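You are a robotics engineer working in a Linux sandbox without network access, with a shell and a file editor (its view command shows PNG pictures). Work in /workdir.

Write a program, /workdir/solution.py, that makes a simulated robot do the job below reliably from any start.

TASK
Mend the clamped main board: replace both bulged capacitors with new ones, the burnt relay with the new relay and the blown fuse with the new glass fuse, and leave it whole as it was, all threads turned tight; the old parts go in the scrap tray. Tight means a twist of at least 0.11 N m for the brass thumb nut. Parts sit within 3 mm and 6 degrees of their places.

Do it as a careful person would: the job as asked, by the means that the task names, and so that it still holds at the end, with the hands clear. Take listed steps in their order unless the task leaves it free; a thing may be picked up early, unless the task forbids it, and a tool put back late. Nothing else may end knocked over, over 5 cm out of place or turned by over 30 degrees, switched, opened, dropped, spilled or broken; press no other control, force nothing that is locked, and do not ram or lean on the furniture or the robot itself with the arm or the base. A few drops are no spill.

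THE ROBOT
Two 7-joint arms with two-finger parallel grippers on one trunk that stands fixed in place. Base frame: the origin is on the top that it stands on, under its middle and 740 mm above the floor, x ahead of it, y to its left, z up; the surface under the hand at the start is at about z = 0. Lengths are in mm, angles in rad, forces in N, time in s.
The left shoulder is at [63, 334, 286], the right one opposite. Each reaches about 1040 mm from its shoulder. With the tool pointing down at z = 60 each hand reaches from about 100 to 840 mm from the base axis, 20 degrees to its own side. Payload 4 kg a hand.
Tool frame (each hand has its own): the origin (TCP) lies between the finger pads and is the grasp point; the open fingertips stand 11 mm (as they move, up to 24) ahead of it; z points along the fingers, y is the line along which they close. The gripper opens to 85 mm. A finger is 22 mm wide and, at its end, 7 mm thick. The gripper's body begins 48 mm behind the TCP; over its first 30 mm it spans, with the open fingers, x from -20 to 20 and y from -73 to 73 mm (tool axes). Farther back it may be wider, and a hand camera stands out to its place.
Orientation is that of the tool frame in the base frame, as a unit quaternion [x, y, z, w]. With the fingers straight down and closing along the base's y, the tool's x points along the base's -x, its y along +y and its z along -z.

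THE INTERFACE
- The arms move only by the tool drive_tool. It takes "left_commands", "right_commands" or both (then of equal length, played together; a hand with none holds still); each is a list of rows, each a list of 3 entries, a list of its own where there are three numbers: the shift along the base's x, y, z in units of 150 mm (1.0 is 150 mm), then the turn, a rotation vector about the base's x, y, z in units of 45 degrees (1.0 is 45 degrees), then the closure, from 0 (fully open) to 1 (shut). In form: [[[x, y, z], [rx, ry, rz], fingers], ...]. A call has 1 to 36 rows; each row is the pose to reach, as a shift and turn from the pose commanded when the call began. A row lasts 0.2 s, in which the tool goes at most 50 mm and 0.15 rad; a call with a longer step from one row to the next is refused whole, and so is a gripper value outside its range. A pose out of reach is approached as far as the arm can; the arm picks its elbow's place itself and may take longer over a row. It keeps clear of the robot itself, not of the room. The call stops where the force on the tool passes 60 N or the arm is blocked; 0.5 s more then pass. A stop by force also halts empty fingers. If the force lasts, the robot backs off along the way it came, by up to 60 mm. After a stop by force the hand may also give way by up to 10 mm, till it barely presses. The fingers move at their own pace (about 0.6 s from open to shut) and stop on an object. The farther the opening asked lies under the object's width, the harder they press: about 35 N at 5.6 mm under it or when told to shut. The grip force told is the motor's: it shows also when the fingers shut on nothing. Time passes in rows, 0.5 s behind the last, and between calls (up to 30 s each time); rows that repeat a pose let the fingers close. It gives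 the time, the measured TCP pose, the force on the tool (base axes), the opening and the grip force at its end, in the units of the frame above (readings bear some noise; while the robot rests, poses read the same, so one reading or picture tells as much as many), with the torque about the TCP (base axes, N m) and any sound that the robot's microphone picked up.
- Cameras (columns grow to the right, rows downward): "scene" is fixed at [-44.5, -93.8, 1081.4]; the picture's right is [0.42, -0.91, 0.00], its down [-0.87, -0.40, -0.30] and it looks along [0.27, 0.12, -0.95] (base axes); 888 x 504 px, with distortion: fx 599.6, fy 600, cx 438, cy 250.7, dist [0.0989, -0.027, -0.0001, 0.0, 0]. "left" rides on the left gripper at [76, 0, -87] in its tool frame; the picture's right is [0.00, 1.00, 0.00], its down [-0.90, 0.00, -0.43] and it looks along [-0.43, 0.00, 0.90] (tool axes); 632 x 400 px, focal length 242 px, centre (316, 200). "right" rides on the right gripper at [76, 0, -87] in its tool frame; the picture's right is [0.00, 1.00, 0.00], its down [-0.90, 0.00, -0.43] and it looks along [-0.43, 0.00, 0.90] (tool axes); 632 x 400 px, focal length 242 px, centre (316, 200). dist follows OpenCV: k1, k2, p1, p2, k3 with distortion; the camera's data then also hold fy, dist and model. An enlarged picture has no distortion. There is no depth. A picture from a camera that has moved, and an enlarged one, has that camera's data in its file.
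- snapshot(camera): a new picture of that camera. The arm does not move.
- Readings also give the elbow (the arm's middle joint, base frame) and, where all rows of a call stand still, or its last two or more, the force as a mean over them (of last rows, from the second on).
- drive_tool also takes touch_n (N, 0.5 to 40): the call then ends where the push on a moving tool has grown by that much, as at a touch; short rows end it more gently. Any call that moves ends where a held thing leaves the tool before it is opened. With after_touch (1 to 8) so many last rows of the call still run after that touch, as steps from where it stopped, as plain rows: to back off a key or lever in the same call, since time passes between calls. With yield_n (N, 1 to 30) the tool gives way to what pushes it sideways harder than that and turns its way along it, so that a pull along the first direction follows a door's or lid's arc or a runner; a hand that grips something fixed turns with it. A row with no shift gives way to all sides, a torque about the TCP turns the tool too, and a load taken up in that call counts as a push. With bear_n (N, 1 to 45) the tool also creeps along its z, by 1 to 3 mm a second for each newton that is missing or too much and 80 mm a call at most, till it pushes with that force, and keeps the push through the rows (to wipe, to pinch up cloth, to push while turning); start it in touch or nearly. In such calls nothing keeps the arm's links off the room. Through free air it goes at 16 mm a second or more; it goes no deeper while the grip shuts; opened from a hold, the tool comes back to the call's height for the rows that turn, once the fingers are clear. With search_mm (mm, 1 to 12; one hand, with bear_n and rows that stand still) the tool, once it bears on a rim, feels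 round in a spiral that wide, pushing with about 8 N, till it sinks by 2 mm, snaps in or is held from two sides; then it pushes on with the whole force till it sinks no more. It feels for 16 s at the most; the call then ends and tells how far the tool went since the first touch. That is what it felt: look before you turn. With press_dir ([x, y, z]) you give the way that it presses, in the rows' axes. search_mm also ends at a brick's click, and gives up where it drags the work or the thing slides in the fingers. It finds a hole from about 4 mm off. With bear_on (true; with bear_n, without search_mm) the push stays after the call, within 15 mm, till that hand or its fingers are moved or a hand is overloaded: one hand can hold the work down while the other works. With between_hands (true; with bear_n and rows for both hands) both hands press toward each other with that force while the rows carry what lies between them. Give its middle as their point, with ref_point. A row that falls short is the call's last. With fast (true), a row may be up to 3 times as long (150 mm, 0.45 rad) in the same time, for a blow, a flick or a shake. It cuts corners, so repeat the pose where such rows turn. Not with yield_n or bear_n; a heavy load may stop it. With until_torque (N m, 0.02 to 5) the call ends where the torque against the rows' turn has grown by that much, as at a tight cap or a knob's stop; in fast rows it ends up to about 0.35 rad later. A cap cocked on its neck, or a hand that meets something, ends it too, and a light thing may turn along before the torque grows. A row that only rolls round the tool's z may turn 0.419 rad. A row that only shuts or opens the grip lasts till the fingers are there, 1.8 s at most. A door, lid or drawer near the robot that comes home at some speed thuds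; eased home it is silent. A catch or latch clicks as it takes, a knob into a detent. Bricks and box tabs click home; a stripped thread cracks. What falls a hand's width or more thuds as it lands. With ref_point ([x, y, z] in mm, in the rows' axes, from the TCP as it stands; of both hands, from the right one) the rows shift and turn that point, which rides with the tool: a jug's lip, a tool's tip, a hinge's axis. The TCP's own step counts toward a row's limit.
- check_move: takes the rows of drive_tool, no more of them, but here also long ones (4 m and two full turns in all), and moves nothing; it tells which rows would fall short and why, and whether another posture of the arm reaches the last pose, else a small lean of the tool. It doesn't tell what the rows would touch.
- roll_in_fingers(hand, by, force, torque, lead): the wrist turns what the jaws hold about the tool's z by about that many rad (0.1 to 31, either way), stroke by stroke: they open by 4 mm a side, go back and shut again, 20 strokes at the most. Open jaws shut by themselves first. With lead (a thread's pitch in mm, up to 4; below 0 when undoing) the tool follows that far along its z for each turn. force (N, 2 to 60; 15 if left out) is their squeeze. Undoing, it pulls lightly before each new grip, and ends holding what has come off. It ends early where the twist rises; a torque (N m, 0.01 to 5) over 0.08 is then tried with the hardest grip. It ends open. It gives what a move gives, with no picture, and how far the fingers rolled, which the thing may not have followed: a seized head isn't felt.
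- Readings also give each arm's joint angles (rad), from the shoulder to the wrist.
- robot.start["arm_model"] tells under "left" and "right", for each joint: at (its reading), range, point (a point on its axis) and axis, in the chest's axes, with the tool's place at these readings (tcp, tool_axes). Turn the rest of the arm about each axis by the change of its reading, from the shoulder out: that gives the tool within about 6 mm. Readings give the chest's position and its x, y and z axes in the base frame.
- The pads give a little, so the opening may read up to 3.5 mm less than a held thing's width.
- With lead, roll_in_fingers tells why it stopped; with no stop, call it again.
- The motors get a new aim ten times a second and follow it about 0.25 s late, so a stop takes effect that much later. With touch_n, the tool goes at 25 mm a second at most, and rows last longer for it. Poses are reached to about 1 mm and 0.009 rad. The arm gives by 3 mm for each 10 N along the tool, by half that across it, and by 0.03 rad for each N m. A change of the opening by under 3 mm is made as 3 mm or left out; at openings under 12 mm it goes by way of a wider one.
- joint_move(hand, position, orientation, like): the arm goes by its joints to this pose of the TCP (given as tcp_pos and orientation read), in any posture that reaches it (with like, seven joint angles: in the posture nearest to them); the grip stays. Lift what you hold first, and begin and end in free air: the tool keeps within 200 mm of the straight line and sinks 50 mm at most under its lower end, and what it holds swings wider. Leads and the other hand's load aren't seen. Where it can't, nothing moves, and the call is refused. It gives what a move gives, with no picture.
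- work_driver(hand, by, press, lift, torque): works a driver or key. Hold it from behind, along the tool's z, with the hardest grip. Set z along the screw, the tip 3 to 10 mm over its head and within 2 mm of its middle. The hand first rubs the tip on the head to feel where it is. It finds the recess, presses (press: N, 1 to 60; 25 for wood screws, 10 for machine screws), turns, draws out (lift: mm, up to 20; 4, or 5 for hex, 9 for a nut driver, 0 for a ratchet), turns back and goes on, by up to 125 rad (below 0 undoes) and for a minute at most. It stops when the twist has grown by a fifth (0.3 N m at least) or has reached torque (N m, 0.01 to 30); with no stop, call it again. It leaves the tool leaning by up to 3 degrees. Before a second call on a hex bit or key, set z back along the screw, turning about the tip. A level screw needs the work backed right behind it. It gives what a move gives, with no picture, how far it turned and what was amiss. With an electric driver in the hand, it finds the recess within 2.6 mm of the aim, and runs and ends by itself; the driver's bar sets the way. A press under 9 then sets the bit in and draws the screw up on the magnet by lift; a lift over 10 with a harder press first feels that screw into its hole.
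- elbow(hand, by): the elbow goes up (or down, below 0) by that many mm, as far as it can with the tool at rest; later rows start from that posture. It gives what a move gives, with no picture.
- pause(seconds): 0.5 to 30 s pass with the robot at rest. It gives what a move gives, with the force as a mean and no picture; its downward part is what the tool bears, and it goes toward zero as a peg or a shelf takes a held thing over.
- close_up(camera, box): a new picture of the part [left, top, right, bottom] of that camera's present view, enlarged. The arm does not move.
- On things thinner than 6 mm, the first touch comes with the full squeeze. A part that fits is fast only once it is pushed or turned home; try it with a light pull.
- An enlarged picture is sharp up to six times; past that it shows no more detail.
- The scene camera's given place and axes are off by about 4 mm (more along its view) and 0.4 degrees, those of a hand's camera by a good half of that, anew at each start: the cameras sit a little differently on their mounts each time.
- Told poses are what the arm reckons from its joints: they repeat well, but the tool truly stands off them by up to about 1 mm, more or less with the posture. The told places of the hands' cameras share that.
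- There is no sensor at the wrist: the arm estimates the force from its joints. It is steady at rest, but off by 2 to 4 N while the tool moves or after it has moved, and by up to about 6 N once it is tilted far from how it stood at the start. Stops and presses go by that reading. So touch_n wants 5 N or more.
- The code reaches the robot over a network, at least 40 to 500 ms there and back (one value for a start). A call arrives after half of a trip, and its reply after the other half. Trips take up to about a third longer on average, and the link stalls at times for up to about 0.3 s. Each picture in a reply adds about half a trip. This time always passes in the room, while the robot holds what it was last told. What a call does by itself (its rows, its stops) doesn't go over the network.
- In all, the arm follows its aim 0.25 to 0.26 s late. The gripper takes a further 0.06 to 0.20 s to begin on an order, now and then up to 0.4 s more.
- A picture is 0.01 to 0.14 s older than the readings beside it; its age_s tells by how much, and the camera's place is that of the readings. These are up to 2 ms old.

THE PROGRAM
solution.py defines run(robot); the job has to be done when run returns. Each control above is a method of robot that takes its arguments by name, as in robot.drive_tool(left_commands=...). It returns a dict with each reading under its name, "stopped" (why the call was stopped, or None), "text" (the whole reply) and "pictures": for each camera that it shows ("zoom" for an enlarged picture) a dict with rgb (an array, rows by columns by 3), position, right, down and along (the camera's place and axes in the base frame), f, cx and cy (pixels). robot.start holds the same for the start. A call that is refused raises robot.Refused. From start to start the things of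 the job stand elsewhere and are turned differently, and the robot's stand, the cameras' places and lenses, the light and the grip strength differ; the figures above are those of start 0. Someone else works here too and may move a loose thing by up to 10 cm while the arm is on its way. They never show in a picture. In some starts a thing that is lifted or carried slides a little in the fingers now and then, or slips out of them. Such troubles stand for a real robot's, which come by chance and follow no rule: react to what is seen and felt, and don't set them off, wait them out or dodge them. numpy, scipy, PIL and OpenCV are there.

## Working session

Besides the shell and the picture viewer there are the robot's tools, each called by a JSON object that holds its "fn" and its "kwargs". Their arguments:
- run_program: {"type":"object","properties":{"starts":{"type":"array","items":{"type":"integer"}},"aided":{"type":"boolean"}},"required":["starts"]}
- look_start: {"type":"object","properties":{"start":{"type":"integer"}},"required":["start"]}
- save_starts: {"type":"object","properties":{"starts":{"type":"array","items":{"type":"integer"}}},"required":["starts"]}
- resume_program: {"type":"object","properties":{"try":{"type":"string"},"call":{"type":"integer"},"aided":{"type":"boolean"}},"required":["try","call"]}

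Start 0 reads:
t: 0.0
left_tcp_pos: [481.6, 391.2, 361.8]
left_orientation: [-0.001, 1.0, 0.001, 0.0]
left_wrist_force: [0.0, 0.0, 0.0]
left_wrist_torque: [0.0, 0.0, 0.0]
left_opening: 85.3
left_gripper_force: 0.0
left_joint angles: [0.606, 0.403, 1.161, 1.391, -0.367, 1.58, -2.625]
left_elbow: [204.9, 241.2, 671.0]
right_tcp_pos: [452.1, -83.5, 321.8]
right_orientation: [0.0, 1.0, 0.0, 0.0]
right_wrist_force: [0.0, 0.0, 0.0]
right_wrist_torque: [0.0, 0.0, 0.0]
right_opening: 85.3
right_gripper_force: 0.0
right_joint angles: [0.3, 0.401, -0.398, 1.339, 0.154, 1.431, 2.449]
right_elbow: [217.0, -287.1, 673.9]
chest position: [-0.1, -0.1, 285.8]
chest axes: [[1.0, 0.0004, 0.0], [-0.0004, 1.0, 0.0], [0.0, 0.0, 1.0]]
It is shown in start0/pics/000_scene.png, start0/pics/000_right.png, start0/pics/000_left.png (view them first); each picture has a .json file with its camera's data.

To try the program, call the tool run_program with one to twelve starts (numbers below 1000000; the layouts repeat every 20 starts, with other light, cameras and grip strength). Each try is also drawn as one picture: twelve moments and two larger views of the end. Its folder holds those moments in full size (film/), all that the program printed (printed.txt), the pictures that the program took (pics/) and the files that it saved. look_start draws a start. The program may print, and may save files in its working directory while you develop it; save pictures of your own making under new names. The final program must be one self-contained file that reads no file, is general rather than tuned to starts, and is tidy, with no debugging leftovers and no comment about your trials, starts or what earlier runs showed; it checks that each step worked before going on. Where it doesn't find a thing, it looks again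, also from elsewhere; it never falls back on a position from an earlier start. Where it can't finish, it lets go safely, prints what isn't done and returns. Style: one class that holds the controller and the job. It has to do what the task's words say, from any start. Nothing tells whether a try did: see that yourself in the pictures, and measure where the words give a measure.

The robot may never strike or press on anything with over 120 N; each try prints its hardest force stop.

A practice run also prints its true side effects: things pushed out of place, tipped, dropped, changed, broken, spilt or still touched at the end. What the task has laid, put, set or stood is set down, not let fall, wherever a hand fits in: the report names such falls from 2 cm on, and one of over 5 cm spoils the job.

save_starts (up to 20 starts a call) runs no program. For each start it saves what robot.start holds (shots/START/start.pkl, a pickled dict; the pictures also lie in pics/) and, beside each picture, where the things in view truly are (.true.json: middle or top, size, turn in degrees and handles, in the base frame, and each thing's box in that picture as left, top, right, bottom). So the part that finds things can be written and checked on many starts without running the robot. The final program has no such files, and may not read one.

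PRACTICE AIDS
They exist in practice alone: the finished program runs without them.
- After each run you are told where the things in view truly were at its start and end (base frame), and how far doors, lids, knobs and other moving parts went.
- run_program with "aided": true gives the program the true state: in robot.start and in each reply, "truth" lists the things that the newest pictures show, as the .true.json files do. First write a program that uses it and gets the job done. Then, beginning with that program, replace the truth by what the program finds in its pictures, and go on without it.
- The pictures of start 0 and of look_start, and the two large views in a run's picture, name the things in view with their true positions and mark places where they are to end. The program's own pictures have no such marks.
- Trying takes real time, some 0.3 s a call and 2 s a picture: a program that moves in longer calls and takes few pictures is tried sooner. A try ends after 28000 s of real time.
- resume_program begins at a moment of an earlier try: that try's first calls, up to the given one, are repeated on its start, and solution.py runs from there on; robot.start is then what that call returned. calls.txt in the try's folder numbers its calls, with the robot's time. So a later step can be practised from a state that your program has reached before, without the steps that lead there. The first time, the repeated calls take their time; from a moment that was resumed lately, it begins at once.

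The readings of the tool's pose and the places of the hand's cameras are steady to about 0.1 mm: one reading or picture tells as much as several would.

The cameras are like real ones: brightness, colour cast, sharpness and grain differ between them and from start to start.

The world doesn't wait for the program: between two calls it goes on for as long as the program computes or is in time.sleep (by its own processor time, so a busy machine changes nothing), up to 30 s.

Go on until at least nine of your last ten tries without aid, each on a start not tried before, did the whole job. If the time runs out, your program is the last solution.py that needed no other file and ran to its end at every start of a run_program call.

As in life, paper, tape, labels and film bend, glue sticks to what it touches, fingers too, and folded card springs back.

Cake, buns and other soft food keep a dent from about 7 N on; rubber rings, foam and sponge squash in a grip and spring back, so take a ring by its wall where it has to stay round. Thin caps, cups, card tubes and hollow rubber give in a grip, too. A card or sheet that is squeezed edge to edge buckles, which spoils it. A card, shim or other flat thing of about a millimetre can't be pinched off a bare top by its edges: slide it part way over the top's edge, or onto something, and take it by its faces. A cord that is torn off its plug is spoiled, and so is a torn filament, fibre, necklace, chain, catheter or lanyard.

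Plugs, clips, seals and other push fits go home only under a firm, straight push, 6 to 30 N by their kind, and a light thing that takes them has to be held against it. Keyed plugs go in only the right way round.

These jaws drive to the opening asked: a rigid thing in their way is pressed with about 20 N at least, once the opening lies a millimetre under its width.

```bash
cd /workdir && ls -laR . | head -50 && cat start0/pics/*.json && nproc && free -g && python3 -c "import cv2, numpy, scipy; print(cv2.__version__, numpy.__version__, scipy.__version__)"; pip list 2>/dev/null
```

```text
.:
total 16
drwxr-xr-x  4 agent agent 4096 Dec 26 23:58 .
drwxr-xr-x 22 root  root  4096 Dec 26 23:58 ..
drwxr-xr-x  2 agent agent 4096 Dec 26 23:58 pics
drwxr-xr-x  3 agent agent 4096 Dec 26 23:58 start0

./pics:
total 8
drwxr-xr-x 2 agent agent 4096 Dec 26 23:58 .
drwxr-xr-x 4 agent agent 4096 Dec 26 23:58 ..

./start0:
total 12
drwxr-xr-x 3 agent agent 4096 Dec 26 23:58 .
drwxr-xr-x 4 agent agent 4096 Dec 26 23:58 ..
drwxr-xr-x 2 agent agent 4096 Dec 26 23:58 pics

./start0/pics:
total 1336
drwxr-xr-x 2 agent agent   4096 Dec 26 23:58 .
drwxr-xr-x 3 agent agent   4096 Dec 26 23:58 ..
-rw-r--r-- 1 agent agent    193 Jan  1  1970 000_left.json
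-rw-r--r-- 1 agent agent 368358 Jan  1  1970 000_left.png
-rw-r--r-- 1 agent agent    193 Jan  1  1970 000_right.json
-rw-r--r-- 1 agent agent 396825 Jan  1  1970 000_right.png
-rw-r--r-- 1 agent agent    269 Jan  1  1970 000_scene.json
-rw-r--r-- 1 agent agent 580077 Jan  1  1970 000_scene.png
{"position": [406.0, 390.4, 448.3], "right": [-0.0007, 1.0, -0.0001], "down": [0.9025, 0.0006, 0.4307], "along": [0.4307, 0.0002, -0.9025], "f": 242.4, "cx": 316.0, "cy": 200.0, "age_s": 0.131}{"position": [377.0, -84.1, 408.7], "right": [0.0003, 1.0, -0.0011], "down": [0.9027, 0.0001, 0.4303], "along": [0.4303, -0.0011, -0.9027], "f": 242.4, "cx": 316.0, "cy": 200.0, "age_s": 0.143}{"position": [-44.5, -93.8, 1081.4], "right": [0.4178, -0.9086, 0.0], "down": [-0.8676, -0.3989, -0.2969], "along": [0.2697, 0.124, -0.9549], "f": 599.6, "cx": 438.0, "cy": 250.7, "fy": 600.0, "dist": [0.0989, -0.027, -0.0001, 0.0, 0], "model": "radial", "age_s": 0.11}2
               total        used        free      shared  buff/cache   available
Mem:               3           0           3           0           0           3
Swap:              0           0           0
4.12.0 2.3.5 1.16.1
```

View /workdir/start0/pics/000_scene.png

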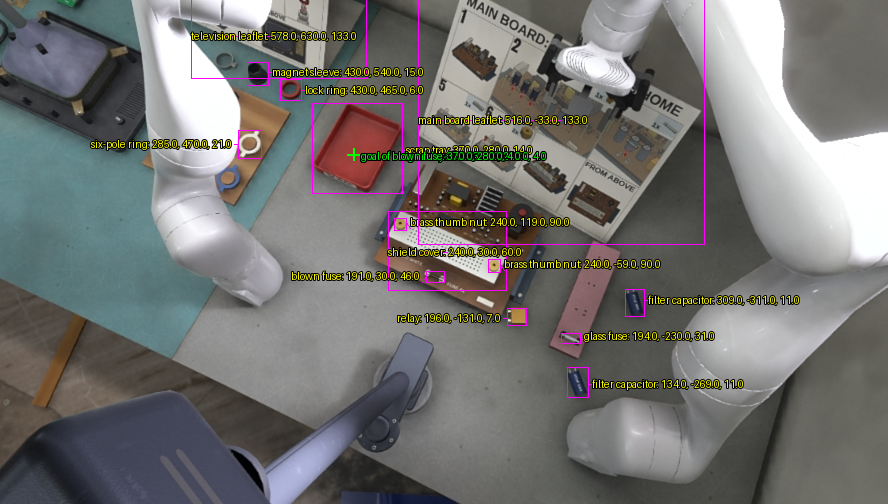

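View /workdir/start0/pics/000_right.png

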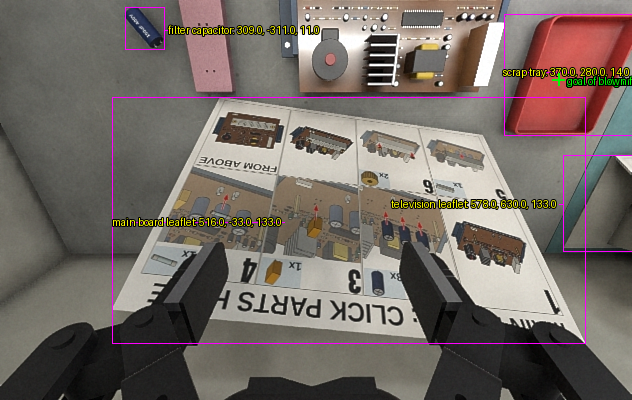

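View /workdir/start0/pics/000_left.png

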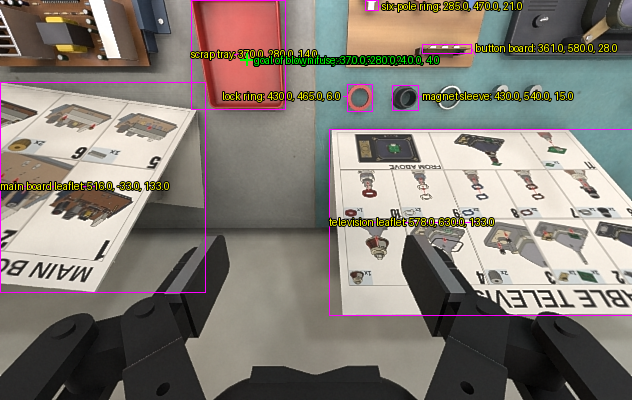

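{"fn": "save_starts", "kwargs": {"starts": [0,1,2,3,4,5,6,7,8,9,10,11,12,13,14,15,16,17,18,19]}}

```text
shots/0: start.pkl, pics/000_scene.true.json, pics/000_right.true.json, pics/000_left.true.json
shots/1: start.pkl, pics/000_scene.true.json, pics/000_right.true.json, pics/000_left.true.json
shots/2: start.pkl, pics/000_scene.true.json, pics/000_right.true.json, pics/000_left.true.json
shots/3: start.pkl, pics/000_scene.true.json, pics/000_right.true.json, pics/000_left.true.json
shots/4: start.pkl, pics/000_scene.true.json, pics/000_right.true.json, pics/000_left.true.json
shots/5: start.pkl, pics/000_scene.true.json, pics/000_right.true.json, pics/000_left.true.json
shots/6: start.pkl, pics/000_scene.true.json, pics/000_right.true.json, pics/000_left.true.json
shots/7: start.pkl, pics/000_scene.true.json, pics/000_right.true.json, pics/000_left.true.json
shots/8: start.pkl, pics/000_scene.true.json, pics/000_right.true.json, pics/000_left.true.json
shots/9: start.pkl, pics/000_scene.true.json, pics/000_right.true.json, pics/000_left.true.json
shots/10: start.pkl, pics/000_scene.true.json, pics/000_right.true.json, pics/000_left.true.json
shots/11: start.pkl, pics/000_scene.true.json, pics/000_right.true.json, pics/000_left.true.json
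shots/12: start.pkl, pics/000_scene.true.json, pics/000_right.true.json, pics/000_left.true.json
shots/13: start.pkl, pics/000_scene.true.json, pics/000_right.true.json, pics/000_left.true.json
shots/14: start.pkl, pics/000_scene.true.json, pics/000_right.true.json, pics/000_left.true.json
shots/15: start.pkl, pics/000_scene.true.json, pics/000_right.true.json, pics/000_left.true.json
shots/16: start.pkl, pics/000_scene.true.json, pics/000_right.true.json, pics/000_left.true.json
shots/17: start.pkl, pics/000_scene.true.json, pics/000_right.true.json, pics/000_left.true.json
shots/18: start.pkl, pics/000_scene.true.json, pics/000_right.true.json, pics/000_left.true.json
shots/19: start.pkl, pics/000_scene.true.json, pics/000_right.true.json, pics/000_left.true.json
```

```bash
cd /workdir && ls shots/0 shots/0/pics && cat shots/0/pics/000_scene.true.json && python3 -c "
import pickle
d=pickle.load(open('shots/0/start.pkl','rb'))
for k,v in d.items():
    if k=='pictures':
        for c,p in v.items(): print(c,{a:(b.shape if hasattr(b,'shape') and a=='rgb' else b) for a,b in p.items()})
    else: print(k,v)
"
```

```text
shots/0:
pics
start.pkl

shots/0/pics:
000_left.json
000_left.png
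000_left.true.json
000_right.json
000_right.png
000_right.true.json
000_scene.json
000_scene.png
000_scene.true.json
{"time_s": 0.0, "things": [{"name": "shield cover", "centre": [240.0, 30.0, 60.0], "size": [204.0, 52.0, 47.0], "yaw": -90.0, "tilt": 0, "foot_top_z": [36.0, 83.0], "box": [388, 211, 506, 290]}, {"name": "filter capacitor", "centre": [309.0, -311.0, 11.0], "size": [22.0, 22.0, 46.0], "yaw": 36.0, "tilt": 90, "foot_top_z": [0.0, 22.0], "box": [625, 289, 644, 316]}, {"name": "filter capacitor", "centre": [134.0, -269.0, 11.0], "size": [22.0, 22.0, 46.0], "yaw": 42.0, "tilt": 90, "foot_top_z": [0.0, 22.0], "box": [567, 367, 588, 397]}, {"name": "relay", "centre": [196.0, -131.0, 7.0], "size": [14.0, 28.0, 32.0], "yaw": 106.0, "tilt": 90, "foot_top_z": [0.0, 14.0], "box": [507, 308, 526, 325]}, {"name": "glass fuse", "centre": [194.0, -230.0, 31.0], "size": [32.0, 6.0, 6.0], "yaw": -90.0, "tilt": 11, "foot_top_z": [27.0, 35.0], "box": [561, 333, 580, 343]}, {"name": "brass thumb nut", "centre": [240.0, 119.0, 90.0], "size": [19.0, 18.0, 14.0], "yaw": -90.0, "tilt": 0, "foot_top_z": [83.0, 97.0], "box": [394, 218, 406, 230]}, {"name": "brass thumb nut", "centre": [240.0, -59.0, 90.0], "size": [19.0, 18.0, 14.0], "yaw": -90.0, "tilt": 0, "foot_top_z": [83.0, 97.0], "box": [488, 259, 500, 272]}, {"name": "blown fuse", "centre": [191.0, 30.0, 46.0], "size": [32.0, 6.0, 6.0], "yaw": -90.0, "tilt": 0, "foot_top_z": [43.0, 49.0], "box": [426, 271, 444, 282]}, {"name": "scrap", "top": [370.0, 280.0, 4.0], "size": [114.0, 144.0], "yaw": -90.0}, {"name": "main board leaflet", "centre": [516.0, -33.0, 133.0], "size": [420.0, 193.0, 265.0], "yaw": -98.0, "tilt": 0, "foot_top_z": [0.0, 265.0], "box": [418, -8, 704, 244]}, {"name": "lock ring", "centre": [430.0, 465.0, 6.0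], "size": [40.0, 40.0, 11.0], "yaw": -90.0, "tilt": 0, "foot_top_z": [0.0, 11.0], "box": [280, 79, 301, 100]}, {"name": "television leaflet", "centre": [578.0, 630.0, 133.0], "size": [420.0, 193.0, 265.0], "yaw": -90.0, "tilt": 0, "foot_top_z": [0.0, 265.0], "box": [191, -7, 366, 78]}, {"name": "magnet sleeve", "centre": [430.0, 540.0, 15.0], "size": [38.0, 38.0, 30.0], "yaw": -90.0, "tilt": 0, "foot_top_z": [0.0, 30.0], "box": [247, 62, 268, 85]}, {"name": "scrap tray", "centre": [370.0, 280.0, 14.0], "size": [120.0, 150.0, 28.0], "yaw": -90.0, "tilt": 0, "foot_top_z": [0.0, 28.0], "box": [312, 103, 402, 193]}, {"name": "six-pole ring", "centre": [285.0, 470.0, 21.0], "size": [42.0, 60.0, 3.0], "yaw": -90.0, "tilt": 0, "foot_top_z": [20.0, 23.0], "box": [238, 130, 261, 158]}, {"name": "button board", "centre": [361.0, 580.0, 28.0], "size": [60.0, 9.0, 40.0], "yaw": -90.0, "tilt": 1, "foot_top_z": [8.0, 48.0]}]}stopped None
text t: 0.0
left_tcp_pos: [481.6, 391.2, 361.8]
left_orientation: [-0.001, 1.0, 0.001, 0.0]
left_wrist_force: [0.0, 0.0, 0.0]
left_wrist_torque: [0.0, 0.0, 0.0]
left_opening: 85.3
left_gripper_force: 0.0
left_joint angles: [0.606, 0.403, 1.161, 1.391, -0.367, 1.58, -2.625]
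left_elbow: [204.9, 241.2, 671.0]
right_tcp_pos: [452.1, -83.5, 321.8]
right_orientation: [0.0, 1.0, 0.0, 0.0]
right_wrist_force: [0.0, 0.0, 0.0]
right_wrist_torque: [0.0, 0.0, 0.0]
right_opening: 85.3
right_gripper_force: 0.0
right_joint angles: [0.3, 0.401, -0.398, 1.339, 0.154, 1.431, 2.449]
right_elbow: [217.0, -287.1, 673.9]
chest position: [-0.1, -0.1, 285.8]
chest axes: [[1.0, 0.0004, 0.0], [-0.0004, 1.0, 0.0], [0.0, 0.0, 1.0]]
t 0.0
left_tcp_pos [481.6, 391.2, 361.8]
left_orientation [-0.001, 1.0, 0.001, 0.0]
left_wrist_force [0.0, 0.0, 0.0]
left_wrist_torque [0.0, 0.0, 0.0]
left_opening 85.3
left_gripper_force 0.0
left_joint angles [0.606, 0.403, 1.161, 1.391, -0.367, 1.58, -2.625]
left_elbow [204.9, 241.2, 671.0]
right_tcp_pos [452.1, -83.5, 321.8]
right_orientation [0.0, 1.0, 0.0, 0.0]
right_wrist_force [0.0, 0.0, 0.0]
right_wrist_torque [0.0, 0.0, 0.0]
right_opening 85.3
right_gripper_force 0.0
right_joint angles [0.3, 0.401, -0.398, 1.339, 0.154, 1.431, 2.449]
right_elbow [217.0, -287.1, 673.9]
chest position [-0.1, -0.1, 285.8]
chest axes [[1.0, 0.0004, 0.0], [-0.0004, 1.0, 0.0], [0.0, 0.0, 1.0]]
scene {'position': array([ -44.5,  -93.8, 1081.4]), 'right': array([ 0.4178, -0.9086,  0.    ]), 'down': array([-0.8676, -0.3989, -0.2969]), 'along': array([ 0.2697,  0.124 , -0.9549]), 'f': 599.6, 'cx': 438.0, 'cy': 250.7, 'fy': 600.0, 'dist': array([ 0.0989, -0.027 , -0.0001,  0.    ,  0.    ]), 'model': 'radial', 'age_s': 0.11, 'rgb': (504, 888, 3)}
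right {'position': array([377. , -84.1, 408.7]), 'right': array([ 3.0e-04,  1.0e+00, -1.1e-03]), 'down': array([9.027e-01, 1.000e-04, 4.303e-01]), 'along': array([ 0.4303, -0.0011, -0.9027]), 'f': 242.4, 'cx': 316.0, 'cy': 200.0, 'age_s': 0.143, 'rgb': (400, 632, 3)}
left {'position': array([406. , 390.4, 448.3]), 'right': array([-7.e-04,  1.e+00, -1.e-04]), 'down': array([9.025e-01, 6.000e-04, 4.307e-01]), 'along': array([ 4.307e-01,  2.000e-04, -9.025e-01]), 'f': 242.4, 'cx': 316.0, 'cy': 200.0, 'age_s': 0.131, 'rgb': (400, 632, 3)}
arm_model {'left': {'at': [0.6065, 0.403, 1.15995, 1.39103, -0.36739, 1.58005, -2.6248], 'range': [[-3.05433, 3.05433], [-2.19911, 2.19911], [-3.05433, 3.05433], [0.03491, 2.53073], [-3.05433, 3.05433], [-2.04204, 2.04204], [-3.05433, 3.05433]], 'point': [[60.0, 330.0, -128.3], [63.1, 334.4, 0.0], [134.5, 292.6, 193.6], [205.2, 240.5, 384.8], [389.3, 338.5, 384.7], [481.4, 390.8, 385.8], [481.6, 390.8, 218.3]], 'axis': [[0.0, 0.0, -1.0], [0.57, 0.8217, 0.0], [0.3222, -0.2235, 0.9199], [-0.4653, 0.8089, 0.3595], [0.8688, 0.4951, 0.0103], [-0.4952, 0.8688, 0.0004], [0.0008, 0.0009, -1.0]], 'slides': [False, False, False, False, False, False, False], 'tcp': [481.7, 390.9, 76.3], 'tool_axes': [[-1.0, -0.0012, -0.0008], [-0.0012, 1.0, 0.0009], [0.0008, 0.0009, -1.0]]}, 'right': {'at': [0.30089, 0.4016, -0.39846, 1.33937, 0.15376, 1.43065, 2.44957], 'range': [[-3.05433, 3.05433], [-2.19911, 2.19911], [-3.05433, 3.05433], [0.03491, 2.53073], [-3.05433, 3.05433], [-2.04204, 2.04204], [-3.05433, 3.05433]], 'point': [[60.0, -330.0, -128.3], [61.6, -335.1, 0.0], [142.0, -316.9, 193.7], [216.6, -287.6, 388.3], [371.6, -150.9, 360.2], [452.3, -83.8, 345.4], [452.2, -83.7, 178.0]], 'axis': [[0.0, 0.0, 1.0], [-0.2963, 0.9551, 0.0], [-0.3733, -0.1158, -0.9205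], [-0.6141, 0.7745, 0.1516], [-0.7624, -0.6319, 0.1395], [-0.6381, 0.7699, 0.0], [-0.0002, -0.0001, 1.0]], 'slides': [False, False, False, False, False, False, False], 'tcp': [452.2, -83.7, 35.9], 'tool_axes': [[-1.0, 0.0, -0.0002], [0.0, 1.0, 0.0001], [0.0002, 0.0001, -1.0]]}}
```

```bash
cd /workdir && cat > summ.py <<'E'
import json,pickle
for s in range(20):
    T={}
    out=[]
    seen=set()
    for c in ['scene','left','right']:
        for t in json.load(open(f'shots/{s}/pics/000_{c}.true.json'))['things']:
            k=(t['name'],tuple(t.get('centre',t.get('top'))))
            if k in seen: continue
            seen.add(k); out.append(t)
    d=pickle.load(open(f'shots/{s}/start.pkl','rb'))
    print('==',s,d['left_tcp_pos'],d['right_tcp_pos'],d['chest position'],d['pictures']['scene']['position'],d['pictures']['scene']['rgb'].shape,d['pictures']['right']['rgb'].shape,d['pictures']['right']['f'])
    for t in sorted(out,key=lambda t:t['name']):
        print('   ',t['name'],t.get('centre',t.get('top')),t['size'],t['yaw'],t.get('tilt'))
E
python3 summ.py | grep -v -E "ring|sleeve|button|scrap \[" | head -330
```

```text
== 0 [481.6, 391.2, 361.8] [452.1, -83.5, 321.8] [-0.1, -0.1, 285.8] [ -44.5  -93.8 1081.4] (504, 888, 3) (400, 632, 3) 242.4
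    blown fuse [191.0, 30.0, 46.0] [32.0, 6.0, 6.0] -90.0 0
    brass thumb nut [240.0, 119.0, 90.0] [19.0, 18.0, 14.0] -90.0 0
    brass thumb nut [240.0, -59.0, 90.0] [19.0, 18.0, 14.0] -90.0 0
    filter capacitor [309.0, -311.0, 11.0] [22.0, 22.0, 46.0] 36.0 90
    filter capacitor [134.0, -269.0, 11.0] [22.0, 22.0, 46.0] 42.0 90
    glass fuse [194.0, -230.0, 31.0] [32.0, 6.0, 6.0] -90.0 11
    main board leaflet [516.0, -33.0, 133.0] [420.0, 193.0, 265.0] -98.0 0
    relay [196.0, -131.0, 7.0] [14.0, 28.0, 32.0] 106.0 90
    scrap tray [370.0, 280.0, 14.0] [120.0, 150.0, 28.0] -90.0 0
    shield cover [240.0, 30.0, 60.0] [204.0, 52.0, 47.0] -90.0 0
    television leaflet [578.0, 630.0, 133.0] [420.0, 193.0, 265.0] -90.0 0
== 1 [457.8, 446.3, 353.1] [374.7, -24.3, 286.9] [0.1, 0.0, 285.9] [-71.4 184.6 998.4] (504, 888, 3) (400, 632, 3) 242.4
    blown fuse [241.0, 130.0, 46.0] [32.0, 6.0, 6.0] -90.0 0
    brass thumb nut [290.0, 219.0, 90.0] [19.0, 18.0, 14.0] -90.0 0
    brass thumb nut [290.0, 41.0, 90.0] [19.0, 18.0, 14.0] -90.0 0
    filter capacitor [469.0, -77.0, 11.0] [22.0, 22.0, 46.0] 155.0 90
    filter capacitor [158.0, -30.0, 11.0] [22.0, 22.0, 46.0] 28.0 90
    glass fuse [244.0, -130.0, 31.0] [32.0, 6.0, 6.0] -90.0 11
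    main board leaflet [620.0, 28.0, 133.0] [420.0, 193.0, 265.0] -88.0 0
    relay [377.0, -66.0, 7.0] [14.0, 28.0, 32.0] -126.0 90
    scrap tray [420.0, 380.0, 14.0] [120.0, 150.0, 28.0] -90.0 0
    shield cover [290.0, 130.0, 60.0] [204.0, 52.0, 47.0] -90.0 0
== 2 [377.5, 543.6, 387.3] [373.9, 43.7, 360.6] [-0.0, -0.1, 286.0] [ -80.4   53.  1115. ] (504, 888, 3) (400, 632, 3) 242.4
    blown fuse [141.0, 80.0, 46.0] [32.0, 6.0, 6.0] -90.0 0
    brass thumb nut [190.0, 169.0, 90.0] [19.0, 18.0, 14.0] -90.0 0
    brass thumb nut [190.0, -9.0, 90.0] [19.0, 18.0, 14.0] -90.0 0
    filter capacitor [318.0, -220.0, 11.0] [22.0, 22.0, 46.0] -88.0 90
    filter capacitor [88.0, -160.0, 11.0] [22.0, 22.0, 46.0] 125.0 90
    glass fuse [144.0, -180.0, 31.0] [32.0, 6.0, 6.0] -90.0 11
    main board leaflet [497.0, 15.0, 133.0] [420.0, 193.0, 265.0] -82.0 0
    relay [100.0, -61.0, 7.0] [14.0, 28.0, 32.0] -79.0 90
    shield cover [190.0, 80.0, 60.0] [204.0, 52.0, 47.0] -90.0 0
    television leaflet [528.0, 680.0, 133.0] [420.0, 193.0, 265.0] -90.0 0
== 3 [419.0, 347.2, 361.6] [374.5, -38.0, 384.9] [-0.3, -0.1, 285.8] [-177.4  530.7  803.9] (504, 888, 3) (400, 632, 3) 242.4
    blown fuse [191.0, 80.0, 46.0] [32.0, 6.0, 6.0] -90.0 0
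    brass thumb nut [240.0, 169.0, 90.0] [19.0, 18.0, 14.0] -90.0 0
    brass thumb nut [240.0, -9.0, 90.0] [19.0, 18.0, 14.0] -90.0 0
    filter capacitor [126.0, -8.0, 11.0] [22.0, 22.0, 46.0] -33.0 90
    filter capacitor [108.0, -70.0, 11.0] [22.0, 22.0, 46.0] -129.0 90
    glass fuse [194.0, -180.0, 31.0] [32.0, 6.0, 6.0] -90.0 11
    main board leaflet [537.0, -10.0, 133.0] [420.0, 193.0, 265.0] -91.0 0
    relay [292.0, -261.0, 7.0] [14.0, 28.0, 32.0] -105.0 90
    scrap tray [370.0, 330.0, 14.0] [120.0, 150.0, 28.0] -90.0 0
    shield cover [240.0, 80.0, 60.0] [204.0, 52.0, 47.0] -90.0 0
== 4 [414.4, 197.7, 292.3] [438.0, -139.2, 328.0] [0.0, -0.0, 285.7] [ -67.1 -221.8 1012.6] (504, 888, 3) (400, 632, 3) 242.4
    blown fuse [191.0, 30.0, 46.0] [32.0, 6.0, 6.0] -90.0 0
    brass thumb nut [240.0, 119.0, 90.0] [19.0, 18.0, 14.0] -90.0 0
    brass thumb nut [240.0, -59.0, 90.0] [19.0, 18.0, 14.0] -90.0 0
    filter capacitor [153.0, -261.0, 11.0] [22.0, 22.0, 46.0] -93.0 90
    filter capacitor [206.0, -302.0, 11.0] [22.0, 22.0, 46.0] -117.0 90
    glass fuse [194.0, -230.0, 31.0] [32.0, 6.0, 6.0] -90.0 11
    main board leaflet [526.0, -18.0, 133.0] [420.0, 193.0, 265.0] -95.0 0
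    relay [446.0, -269.0, 7.0] [14.0, 28.0, 32.0] -130.0 90
    scrap tray [370.0, 280.0, 14.0] [120.0, 150.0, 28.0] -90.0 0
    shield cover [240.0, 30.0, 60.0] [204.0, 52.0, 47.0] -90.0 0
== 5 [397.1, 231.5, 291.2] [370.5, -69.6, 369.0] [-0.0, 0.1, 285.5] [-85.  563.9 872.7] (504, 888, 3) (400, 632, 3) 242.4
    blown fuse [241.0, 30.0, 46.0] [32.0, 6.0, 6.0] -90.0 0
    brass thumb nut [290.0, 119.0, 90.0] [19.0, 18.0, 14.0] -90.0 0
    brass thumb nut [290.0, -59.0, 90.0] [19.0, 18.0, 14.0] -90.0 0
    filter capacitor [363.0, -184.0, 11.0] [22.0, 22.0, 46.0] -17.0 90
    filter capacitor [470.0, -280.0, 11.0] [22.0, 22.0, 46.0] -177.0 90
    glass fuse [244.0, -230.0, 31.0] [32.0, 6.0, 6.0] -90.0 11
    main board leaflet [571.0, -23.0, 133.0] [420.0, 193.0, 265.0] -89.0 0
    relay [157.0, 39.0, 7.0] [14.0, 28.0, 32.0] 165.0 90
    scrap tray [420.0, 280.0, 14.0] [120.0, 150.0, 28.0] -90.0 0
    shield cover [290.0, 30.0, 60.0] [204.0, 52.0, 47.0] -90.0 0
== 6 [347.7, 301.4, 347.3] [376.0, -20.9, 288.8] [-0.1, 0.2, 285.8] [ 92.8 757.8 691.1] (504, 888, 3) (400, 632, 3) 242.4
    blown fuse [241.0, 80.0, 46.0] [32.0, 6.0, 6.0] -90.0 0
    brass thumb nut [290.0, 169.0, 90.0] [19.0, 18.0, 14.0] -90.0 0
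    brass thumb nut [290.0, -9.0, 90.0] [19.0, 18.0, 14.0] -90.0 0
    bulged capacitor [290.0, 134.0, 52.0] [22.0, 22.0, 46.0] -90.0 0
    filter capacitor [486.0, -91.0, 11.0] [22.0, 22.0, 46.0] -89.0 90
    filter capacitor [292.0, -101.0, 11.0] [22.0, 22.0, 46.0] 111.0 90
    glass fuse [244.0, -180.0, 31.0] [32.0, 6.0, 6.0] -90.0 11
    main board leaflet [621.0, 4.0, 133.0] [420.0, 193.0, 265.0] -90.0 0
    relay [345.0, -103.0, 7.0] [14.0, 28.0, 32.0] -6.0 90
    scrap tray [420.0, 330.0, 14.0] [120.0, 150.0, 28.0] -90.0 0
    shield cover [290.0, 80.0, 60.0] [204.0, 52.0, 47.0] -90.0 0
== 7 [449.7, 543.0, 327.3] [376.3, 3.4, 366.2] [0.0, -0.0, 285.8] [  10.9  127.  1061.8] (504, 888, 3) (400, 632, 3) 242.4
    blown fuse [241.0, 180.0, 46.0] [32.0, 6.0, 6.0] -90.0 0
    brass thumb nut [290.0, 269.0, 90.0] [19.0, 18.0, 14.0] -90.0 0
    brass thumb nut [290.0, 91.0, 90.0] [19.0, 18.0, 14.0] -90.0 0
    filter capacitor [164.0, -2.0, 11.0] [22.0, 22.0, 46.0] 85.0 90
    filter capacitor [196.0, -154.0, 11.0] [22.0, 22.0, 46.0] -27.0 90
    glass fuse [244.0, -80.0, 31.0] [32.0, 6.0, 6.0] -90.0 11
    main board leaflet [584.0, 40.0, 133.0] [420.0, 193.0, 265.0] -84.0 0
    relay [202.0, 115.0, 7.0] [14.0, 28.0, 32.0] 118.0 90
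    scrap tray [420.0, 430.0, 14.0] [120.0, 150.0, 28.0] -90.0 0
    shield cover [290.0, 180.0, 60.0] [204.0, 52.0, 47.0] -90.0 0
== 8 [393.7, 238.3, 353.8] [445.0, -114.4, 290.4] [0.1, 0.0, 285.8] [100.1 704.9 662.5] (504, 888, 3) (400, 632, 3) 242.4
    blown fuse [191.0, 30.0, 46.0] [32.0, 6.0, 6.0] -90.0 0
    brass thumb nut [240.0, 119.0, 90.0] [19.0, 18.0, 14.0] -90.0 0
    brass thumb nut [240.0, -59.0, 90.0] [19.0, 18.0, 14.0] -90.0 0
    bulged capacitor [240.0, 84.0, 52.0] [22.0, 22.0, 46.0] -90.0 0
    filter capacitor [323.0, -180.0, 11.0] [22.0, 22.0, 46.0] -144.0 90
    filter capacitor [155.0, -75.0, 11.0] [22.0, 22.0, 46.0] 76.0 90
    glass fuse [194.0, -230.0, 31.0] [32.0, 6.0, 6.0] -90.0 11
    main board leaflet [571.0, 22.0, 133.0] [420.0, 193.0, 265.0] -91.0 0
    relay [416.0, -70.0, 7.0] [14.0, 28.0, 32.0] -116.0 90
    scrap tray [370.0, 280.0, 14.0] [120.0, 150.0, 28.0] -90.0 0
    shield cover [240.0, 30.0, 60.0] [204.0, 52.0, 47.0] -90.0 0
== 9 [442.9, 315.2, 382.4] [372.8, -46.7, 343.9] [0.1, -0.0, 285.7] [ -17.4   49.3 1094.7] (504, 888, 3) (400, 632, 3) 242.4
    blown fuse [141.0, 30.0, 46.0] [32.0, 6.0, 6.0] -90.0 0
    brass thumb nut [190.0, 119.0, 90.0] [19.0, 18.0, 14.0] -90.0 0
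    brass thumb nut [190.0, -59.0, 90.0] [19.0, 18.0, 14.0] -90.0 0
    filter capacitor [124.0, -136.0, 11.0] [22.0, 22.0, 46.0] -28.0 90
    filter capacitor [386.0, -262.0, 11.0] [22.0, 22.0, 46.0] 127.0 90
    glass fuse [144.0, -230.0, 31.0] [32.0, 6.0, 6.0] -90.0 11
    main board leaflet [519.0, -30.0, 133.0] [420.0, 193.0, 265.0] -90.0 0
    relay [83.0, 21.0, 7.0] [14.0, 28.0, 32.0] -80.0 90
    scrap tray [320.0, 280.0, 14.0] [120.0, 150.0, 28.0] -90.0 0
    shield cover [190.0, 30.0, 60.0] [204.0, 52.0, 47.0] -90.0 0
    television leaflet [529.0, 630.0, 133.0] [420.0, 193.0, 265.0] -90.0 0
== 10 [462.3, 285.1, 358.3] [444.5, -117.5, 321.3] [0.0, -0.1, 285.8] [-56.8 551.  781.4] (504, 888, 3) (400, 632, 3) 242.4
    blown fuse [191.0, 30.0, 46.0] [32.0, 6.0, 6.0] -90.0 0
    brass thumb nut [240.0, 119.0, 90.0] [19.0, 18.0, 14.0] -90.0 0
    brass thumb nut [240.0, -59.0, 90.0] [19.0, 18.0, 14.0] -90.0 0
    filter capacitor [312.0, -290.0, 11.0] [22.0, 22.0, 46.0] -105.0 90
    filter capacitor [124.0, -99.0, 11.0] [22.0, 22.0, 46.0] 81.0 90
    glass fuse [194.0, -230.0, 31.0] [32.0, 6.0, 6.0] -90.0 11
    main board leaflet [558.0, -33.0, 133.0] [420.0, 193.0, 265.0] -93.0 0
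    relay [409.0, -68.0, 7.0] [14.0, 28.0, 32.0] 176.0 90
    scrap tray [370.0, 280.0, 14.0] [120.0, 150.0, 28.0] -90.0 0
    shield cover [240.0, 30.0, 60.0] [204.0, 52.0, 47.0] -90.0 0
== 11 [490.8, 439.7, 304.3] [374.6, 34.2, 345.4] [0.1, -0.2, 285.9] [-101.6   15.   801.9] (504, 888, 3) (400, 632, 3) 242.4
    blown fuse [191.0, 80.0, 46.0] [32.0, 6.0, 6.0] -90.0 0
    brass thumb nut [240.0, 169.0, 90.0] [19.0, 18.0, 14.0] -90.0 0
    brass thumb nut [240.0, -9.0, 90.0] [19.0, 18.0, 14.0] -90.0 0
    filter capacitor [136.0, -248.0, 11.0] [22.0, 22.0, 46.0] -88.0 90
    filter capacitor [190.0, -233.0, 11.0] [22.0, 22.0, 46.0] 123.0 90
    glass fuse [194.0, -180.0, 31.0] [32.0, 6.0, 6.0] -90.0 11
    main board leaflet [498.0, -1.0, 133.0] [420.0, 193.0, 265.0] -88.0 0
    relay [103.0, 14.0, 7.0] [14.0, 28.0, 32.0] 128.0 90
    scrap tray [370.0, 330.0, 14.0] [120.0, 150.0, 28.0] -90.0 0
    shield cover [240.0, 80.0, 60.0] [204.0, 52.0, 47.0] -90.0 0
    television leaflet [579.0, 680.0, 133.0] [420.0, 193.0, 265.0] -90.0 0
== 12 [442.8, 443.4, 377.0] [376.0, 6.2, 350.1] [0.0, 0.0, 285.8] [-307.5  472.6  937.4] (504, 888, 3) (400, 632, 3) 242.4
    blown fuse [141.0, 80.0, 46.0] [32.0, 6.0, 6.0] -90.0 0
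    brass thumb nut [190.0, 169.0, 90.0] [19.0, 18.0, 14.0] -90.0 0
    brass thumb nut [190.0, -9.0, 90.0] [19.0, 18.0, 14.0] -90.0 0
    filter capacitor [107.0, -146.0, 11.0] [22.0, 22.0, 46.0] -156.0 90
    glass fuse [144.0, -180.0, 31.0] [32.0, 6.0, 6.0] -90.0 11
    main board leaflet [468.0, 25.0, 133.0] [420.0, 193.0, 265.0] -78.0 0
    relay [98.0, -234.0, 7.0] [14.0, 28.0, 32.0] 35.0 90
    scrap tray [320.0, 330.0, 14.0] [120.0, 150.0, 28.0] -90.0 0
    shield cover [190.0, 80.0, 60.0] [204.0, 52.0, 47.0] -90.0 0
    television leaflet [528.0, 680.0, 133.0] [420.0, 193.0, 265.0] -90.0 0
    yoke clamp [380.0, 661.0, 5.0] [44.0, 36.0, 10.0] -90.0 0
== 13 [466.5, 278.5, 366.2] [368.2, -76.3, 337.9] [-0.1, 0.0, 286.0] [-155.9  513.6  850.4] (504, 888, 3) (400, 632, 3) 242.4
    blown fuse [191.0, 30.0, 46.0] [32.0, 6.0, 6.0] -90.0 0
    brass thumb nut [240.0, 119.0, 90.0] [19.0, 18.0, 14.0] -90.0 0
    brass thumb nut [240.0, -59.0, 90.0] [19.0, 18.0, 14.0] -90.0 0
    filter capacitor [445.0, -247.0, 11.0] [22.0, 22.0, 46.0] 5.0 90
    filter capacitor [292.0, -190.0, 11.0] [22.0, 22.0, 46.0] 88.0 90
    glass fuse [194.0, -230.0, 31.0] [32.0, 6.0, 6.0] -90.0 11
    main board leaflet [572.0, 84.0, 133.0] [420.0, 193.0, 265.0] -91.0 0
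    relay [195.0, -126.0, 7.0] [14.0, 28.0, 32.0] -63.0 90
    scrap tray [370.0, 280.0, 14.0] [120.0, 150.0, 28.0] -90.0 0
    shield cover [240.0, 30.0, 60.0] [204.0, 52.0, 47.0] -90.0 0
== 14 [522.4, 369.0, 306.7] [450.6, -92.1, 317.4] [0.0, 0.1, 285.8] [  40.3   29.4 1052.2] (504, 888, 3) (400, 632, 3) 242.4
    blown fuse [241.0, 30.0, 46.0] [32.0, 6.0, 6.0] -90.0 0
    brass thumb nut [290.0, 119.0, 90.0] [19.0, 18.0, 14.0] -90.0 0
    brass thumb nut [290.0, -59.0, 90.0] [19.0, 18.0, 14.0] -90.0 0
    filter capacitor [469.0, -59.0, 11.0] [22.0, 22.0, 46.0] -22.0 90
    filter capacitor [182.0, -246.0, 11.0] [22.0, 22.0, 46.0] -144.0 90
    glass fuse [244.0, -230.0, 31.0] [32.0, 6.0, 6.0] -90.0 11
    main board leaflet [619.0, -44.0, 133.0] [420.0, 193.0, 265.0] -89.0 0
    relay [327.0, -172.0, 7.0] [14.0, 28.0, 32.0] -65.0 90
    scrap tray [420.0, 280.0, 14.0] [120.0, 150.0, 28.0] -90.0 0
    shield cover [290.0, 30.0, 60.0] [204.0, 52.0, 47.0] -90.0 0
    television leaflet [629.0, 630.0, 133.0] [420.0, 193.0, 265.0] -90.0 0
== 15 [386.0, 566.8, 385.9] [371.5, 59.8, 296.0] [0.0, 0.1, 285.7] [-102.7   14.1  800.9] (504, 888, 3) (400, 632, 3) 242.4
    blown fuse [141.0, 130.0, 46.0] [32.0, 6.0, 6.0] -90.0 0
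    brass thumb nut [190.0, 219.0, 90.0] [19.0, 18.0, 14.0] -90.0 0
    brass thumb nut [190.0, 41.0, 90.0] [19.0, 18.0, 14.0] -90.0 0
    filter capacitor [55.0, 119.0, 11.0] [22.0, 22.0, 46.0] -136.0 90
    filter capacitor [315.0, -203.0, 11.0] [22.0, 22.0, 46.0] 150.0 90
    glass fuse [144.0, -130.0, 31.0] [32.0, 6.0, 6.0] -90.0 11
    main board leaflet [482.0, 49.0, 133.0] [420.0, 193.0, 265.0] -81.0 0
    relay [156.0, -194.0, 7.0] [14.0, 28.0, 32.0] -22.0 90
    shield cover [190.0, 130.0, 60.0] [204.0, 52.0, 47.0] -90.0 0
    television leaflet [529.0, 730.0, 133.0] [420.0, 193.0, 265.0] -90.0 0
== 16 [419.4, 188.9, 369.6] [365.5, -88.7, 333.1] [0.0, 0.2, 285.9] [  23.4  124.2 1055.5] (504, 888, 3) (400, 632, 3) 242.4
    blown fuse [191.0, 30.0, 46.0] [32.0, 6.0, 6.0] -90.0 0
    brass thumb nut [240.0, 119.0, 90.0] [19.0, 18.0, 14.0] -90.0 0
    brass thumb nut [240.0, -59.0, 90.0] [19.0, 18.0, 14.0] -90.0 0
    filter capacitor [293.0, -137.0, 14.0] [22.0, 22.0, 46.0] -42.0 97
    filter capacitor [98.0, -122.0, 11.0] [22.0, 22.0, 46.0] 121.0 90
    glass fuse [194.0, -230.0, 31.0] [32.0, 6.0, 6.0] -90.0 11
    main board leaflet [538.0, -14.0, 133.0] [420.0, 193.0, 265.0] -89.0 0
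    relay [445.0, -269.0, 7.0] [14.0, 28.0, 32.0] 122.0 90
    scrap tray [370.0, 280.0, 14.0] [120.0, 150.0, 28.0] -90.0 0
    shield cover [240.0, 30.0, 60.0] [204.0, 52.0, 47.0] -90.0 0
== 17 [482.0, 382.4, 325.5] [374.7, -31.0, 281.1] [-0.0, 0.2, 285.8] [  43.    32.  1003.6] (504, 888, 3) (400, 632, 3) 242.4
    blown fuse [241.0, 80.0, 46.0] [32.0, 6.0, 6.0] -90.0 0
    brass thumb nut [290.0, 169.0, 90.0] [19.0, 18.0, 14.0] -90.0 0
    brass thumb nut [290.0, -9.0, 90.0] [19.0, 18.0, 14.0] -90.0 0
    filter capacitor [156.0, 39.0, 11.0] [22.0, 22.0, 46.0] 135.0 90
    filter capacitor [478.0, -73.0, 11.0] [22.0, 22.0, 46.0] 29.0 90
    glass fuse [244.0, -180.0, 31.0] [32.0, 6.0, 6.0] -90.0 11
    main board leaflet [619.0, 35.0, 133.0] [420.0, 193.0, 265.0] -90.0 0
    relay [295.0, -223.0, 7.0] [14.0, 28.0, 32.0] 172.0 90
    scrap tray [420.0, 330.0, 14.0] [120.0, 150.0, 28.0] -90.0 0
    shield cover [290.0, 80.0, 60.0] [204.0, 52.0, 47.0] -90.0 0
== 18 [424.8, 621.0, 307.7] [370.9, 63.5, 291.3] [0.1, 0.1, 285.9] [ -48.5  320.1 1062.5] (504, 888, 3) (400, 632, 3) 242.4
    blown fuse [241.0, 130.0, 46.0] [32.0, 6.0, 6.0] -90.0 0
    brass thumb nut [290.0, 219.0, 90.0] [19.0, 18.0, 14.0] -90.0 0
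    brass thumb nut [290.0, 41.0, 90.0] [19.0, 18.0, 14.0] -90.0 0
    filter capacitor [297.0, -73.0, 11.0] [22.0, 22.0, 46.0] -41.0 90
    filter capacitor [211.0, -1.0, 11.0] [22.0, 22.0, 46.0] -93.0 90
    glass fuse [244.0, -130.0, 31.0] [32.0, 6.0, 6.0] -90.0 11
    main board leaflet [541.0, 60.0, 133.0] [420.0, 193.0, 265.0] -89.0 0
    relay [173.0, 71.0, 7.0] [14.0, 28.0, 32.0] -83.0 90
    shield cover [290.0, 130.0, 60.0] [204.0, 52.0, 47.0] -90.0 0
== 19 [513.8, 359.8, 282.1] [375.8, -25.0, 384.7] [0.1, 0.1, 286.0] [ -67.4   14.2 1016.4] (504, 888, 3) (400, 632, 3) 242.4
    blown fuse [241.0, 80.0, 46.0] [32.0, 6.0, 6.0] -90.0 0
    brass thumb nut [290.0, 169.0, 90.0] [19.0, 18.0, 14.0] -90.0 0
    brass thumb nut [290.0, -9.0, 90.0] [19.0, 18.0, 14.0] -90.0 0
    filter capacitor [155.0, 56.0, 11.0] [22.0, 22.0, 46.0] 165.0 90
    filter capacitor [207.0, -114.0, 11.0] [22.0, 22.0, 46.0] -78.0 90
    glass fuse [244.0, -180.0, 31.0] [32.0, 6.0, 6.0] -90.0 11
    main board leaflet [588.0, -60.0, 133.0] [420.0, 193.0, 265.0] -82.0 0
    relay [248.0, -268.0, 7.0] [14.0, 28.0, 32.0] -167.0 90
    scrap tray [420.0, 330.0, 14.0] [120.0, 150.0, 28.0] -90.0 0
    shield cover [290.0, 80.0, 60.0] [204.0, 52.0, 47.0] -90.0 0
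```

```bash
cd /workdir && mkdir -p v && python3 -c "
from PIL import Image
for k in range(0,20,4):
    im=Image.new('RGB',(888*2,504*2))
    for i in range(4):
        a=Image.open(f'shots/{k+i}/pics/000_scene.png'); print(a.size)
        im.paste(a,((i%2)*888,(i//2)*504))
    im.save(f'v/sc{k}.png')
"
```

```text
(888, 504)
(888, 504)
(888, 504)
(888, 504)
(888, 504)
(888, 504)
(888, 504)
(888, 504)
(888, 504)
(888, 504)
(888, 504)
(888, 504)
(888, 504)
(888, 504)
(888, 504)
(888, 504)
(888, 504)
(888, 504)
(888, 504)
(888, 504)
```

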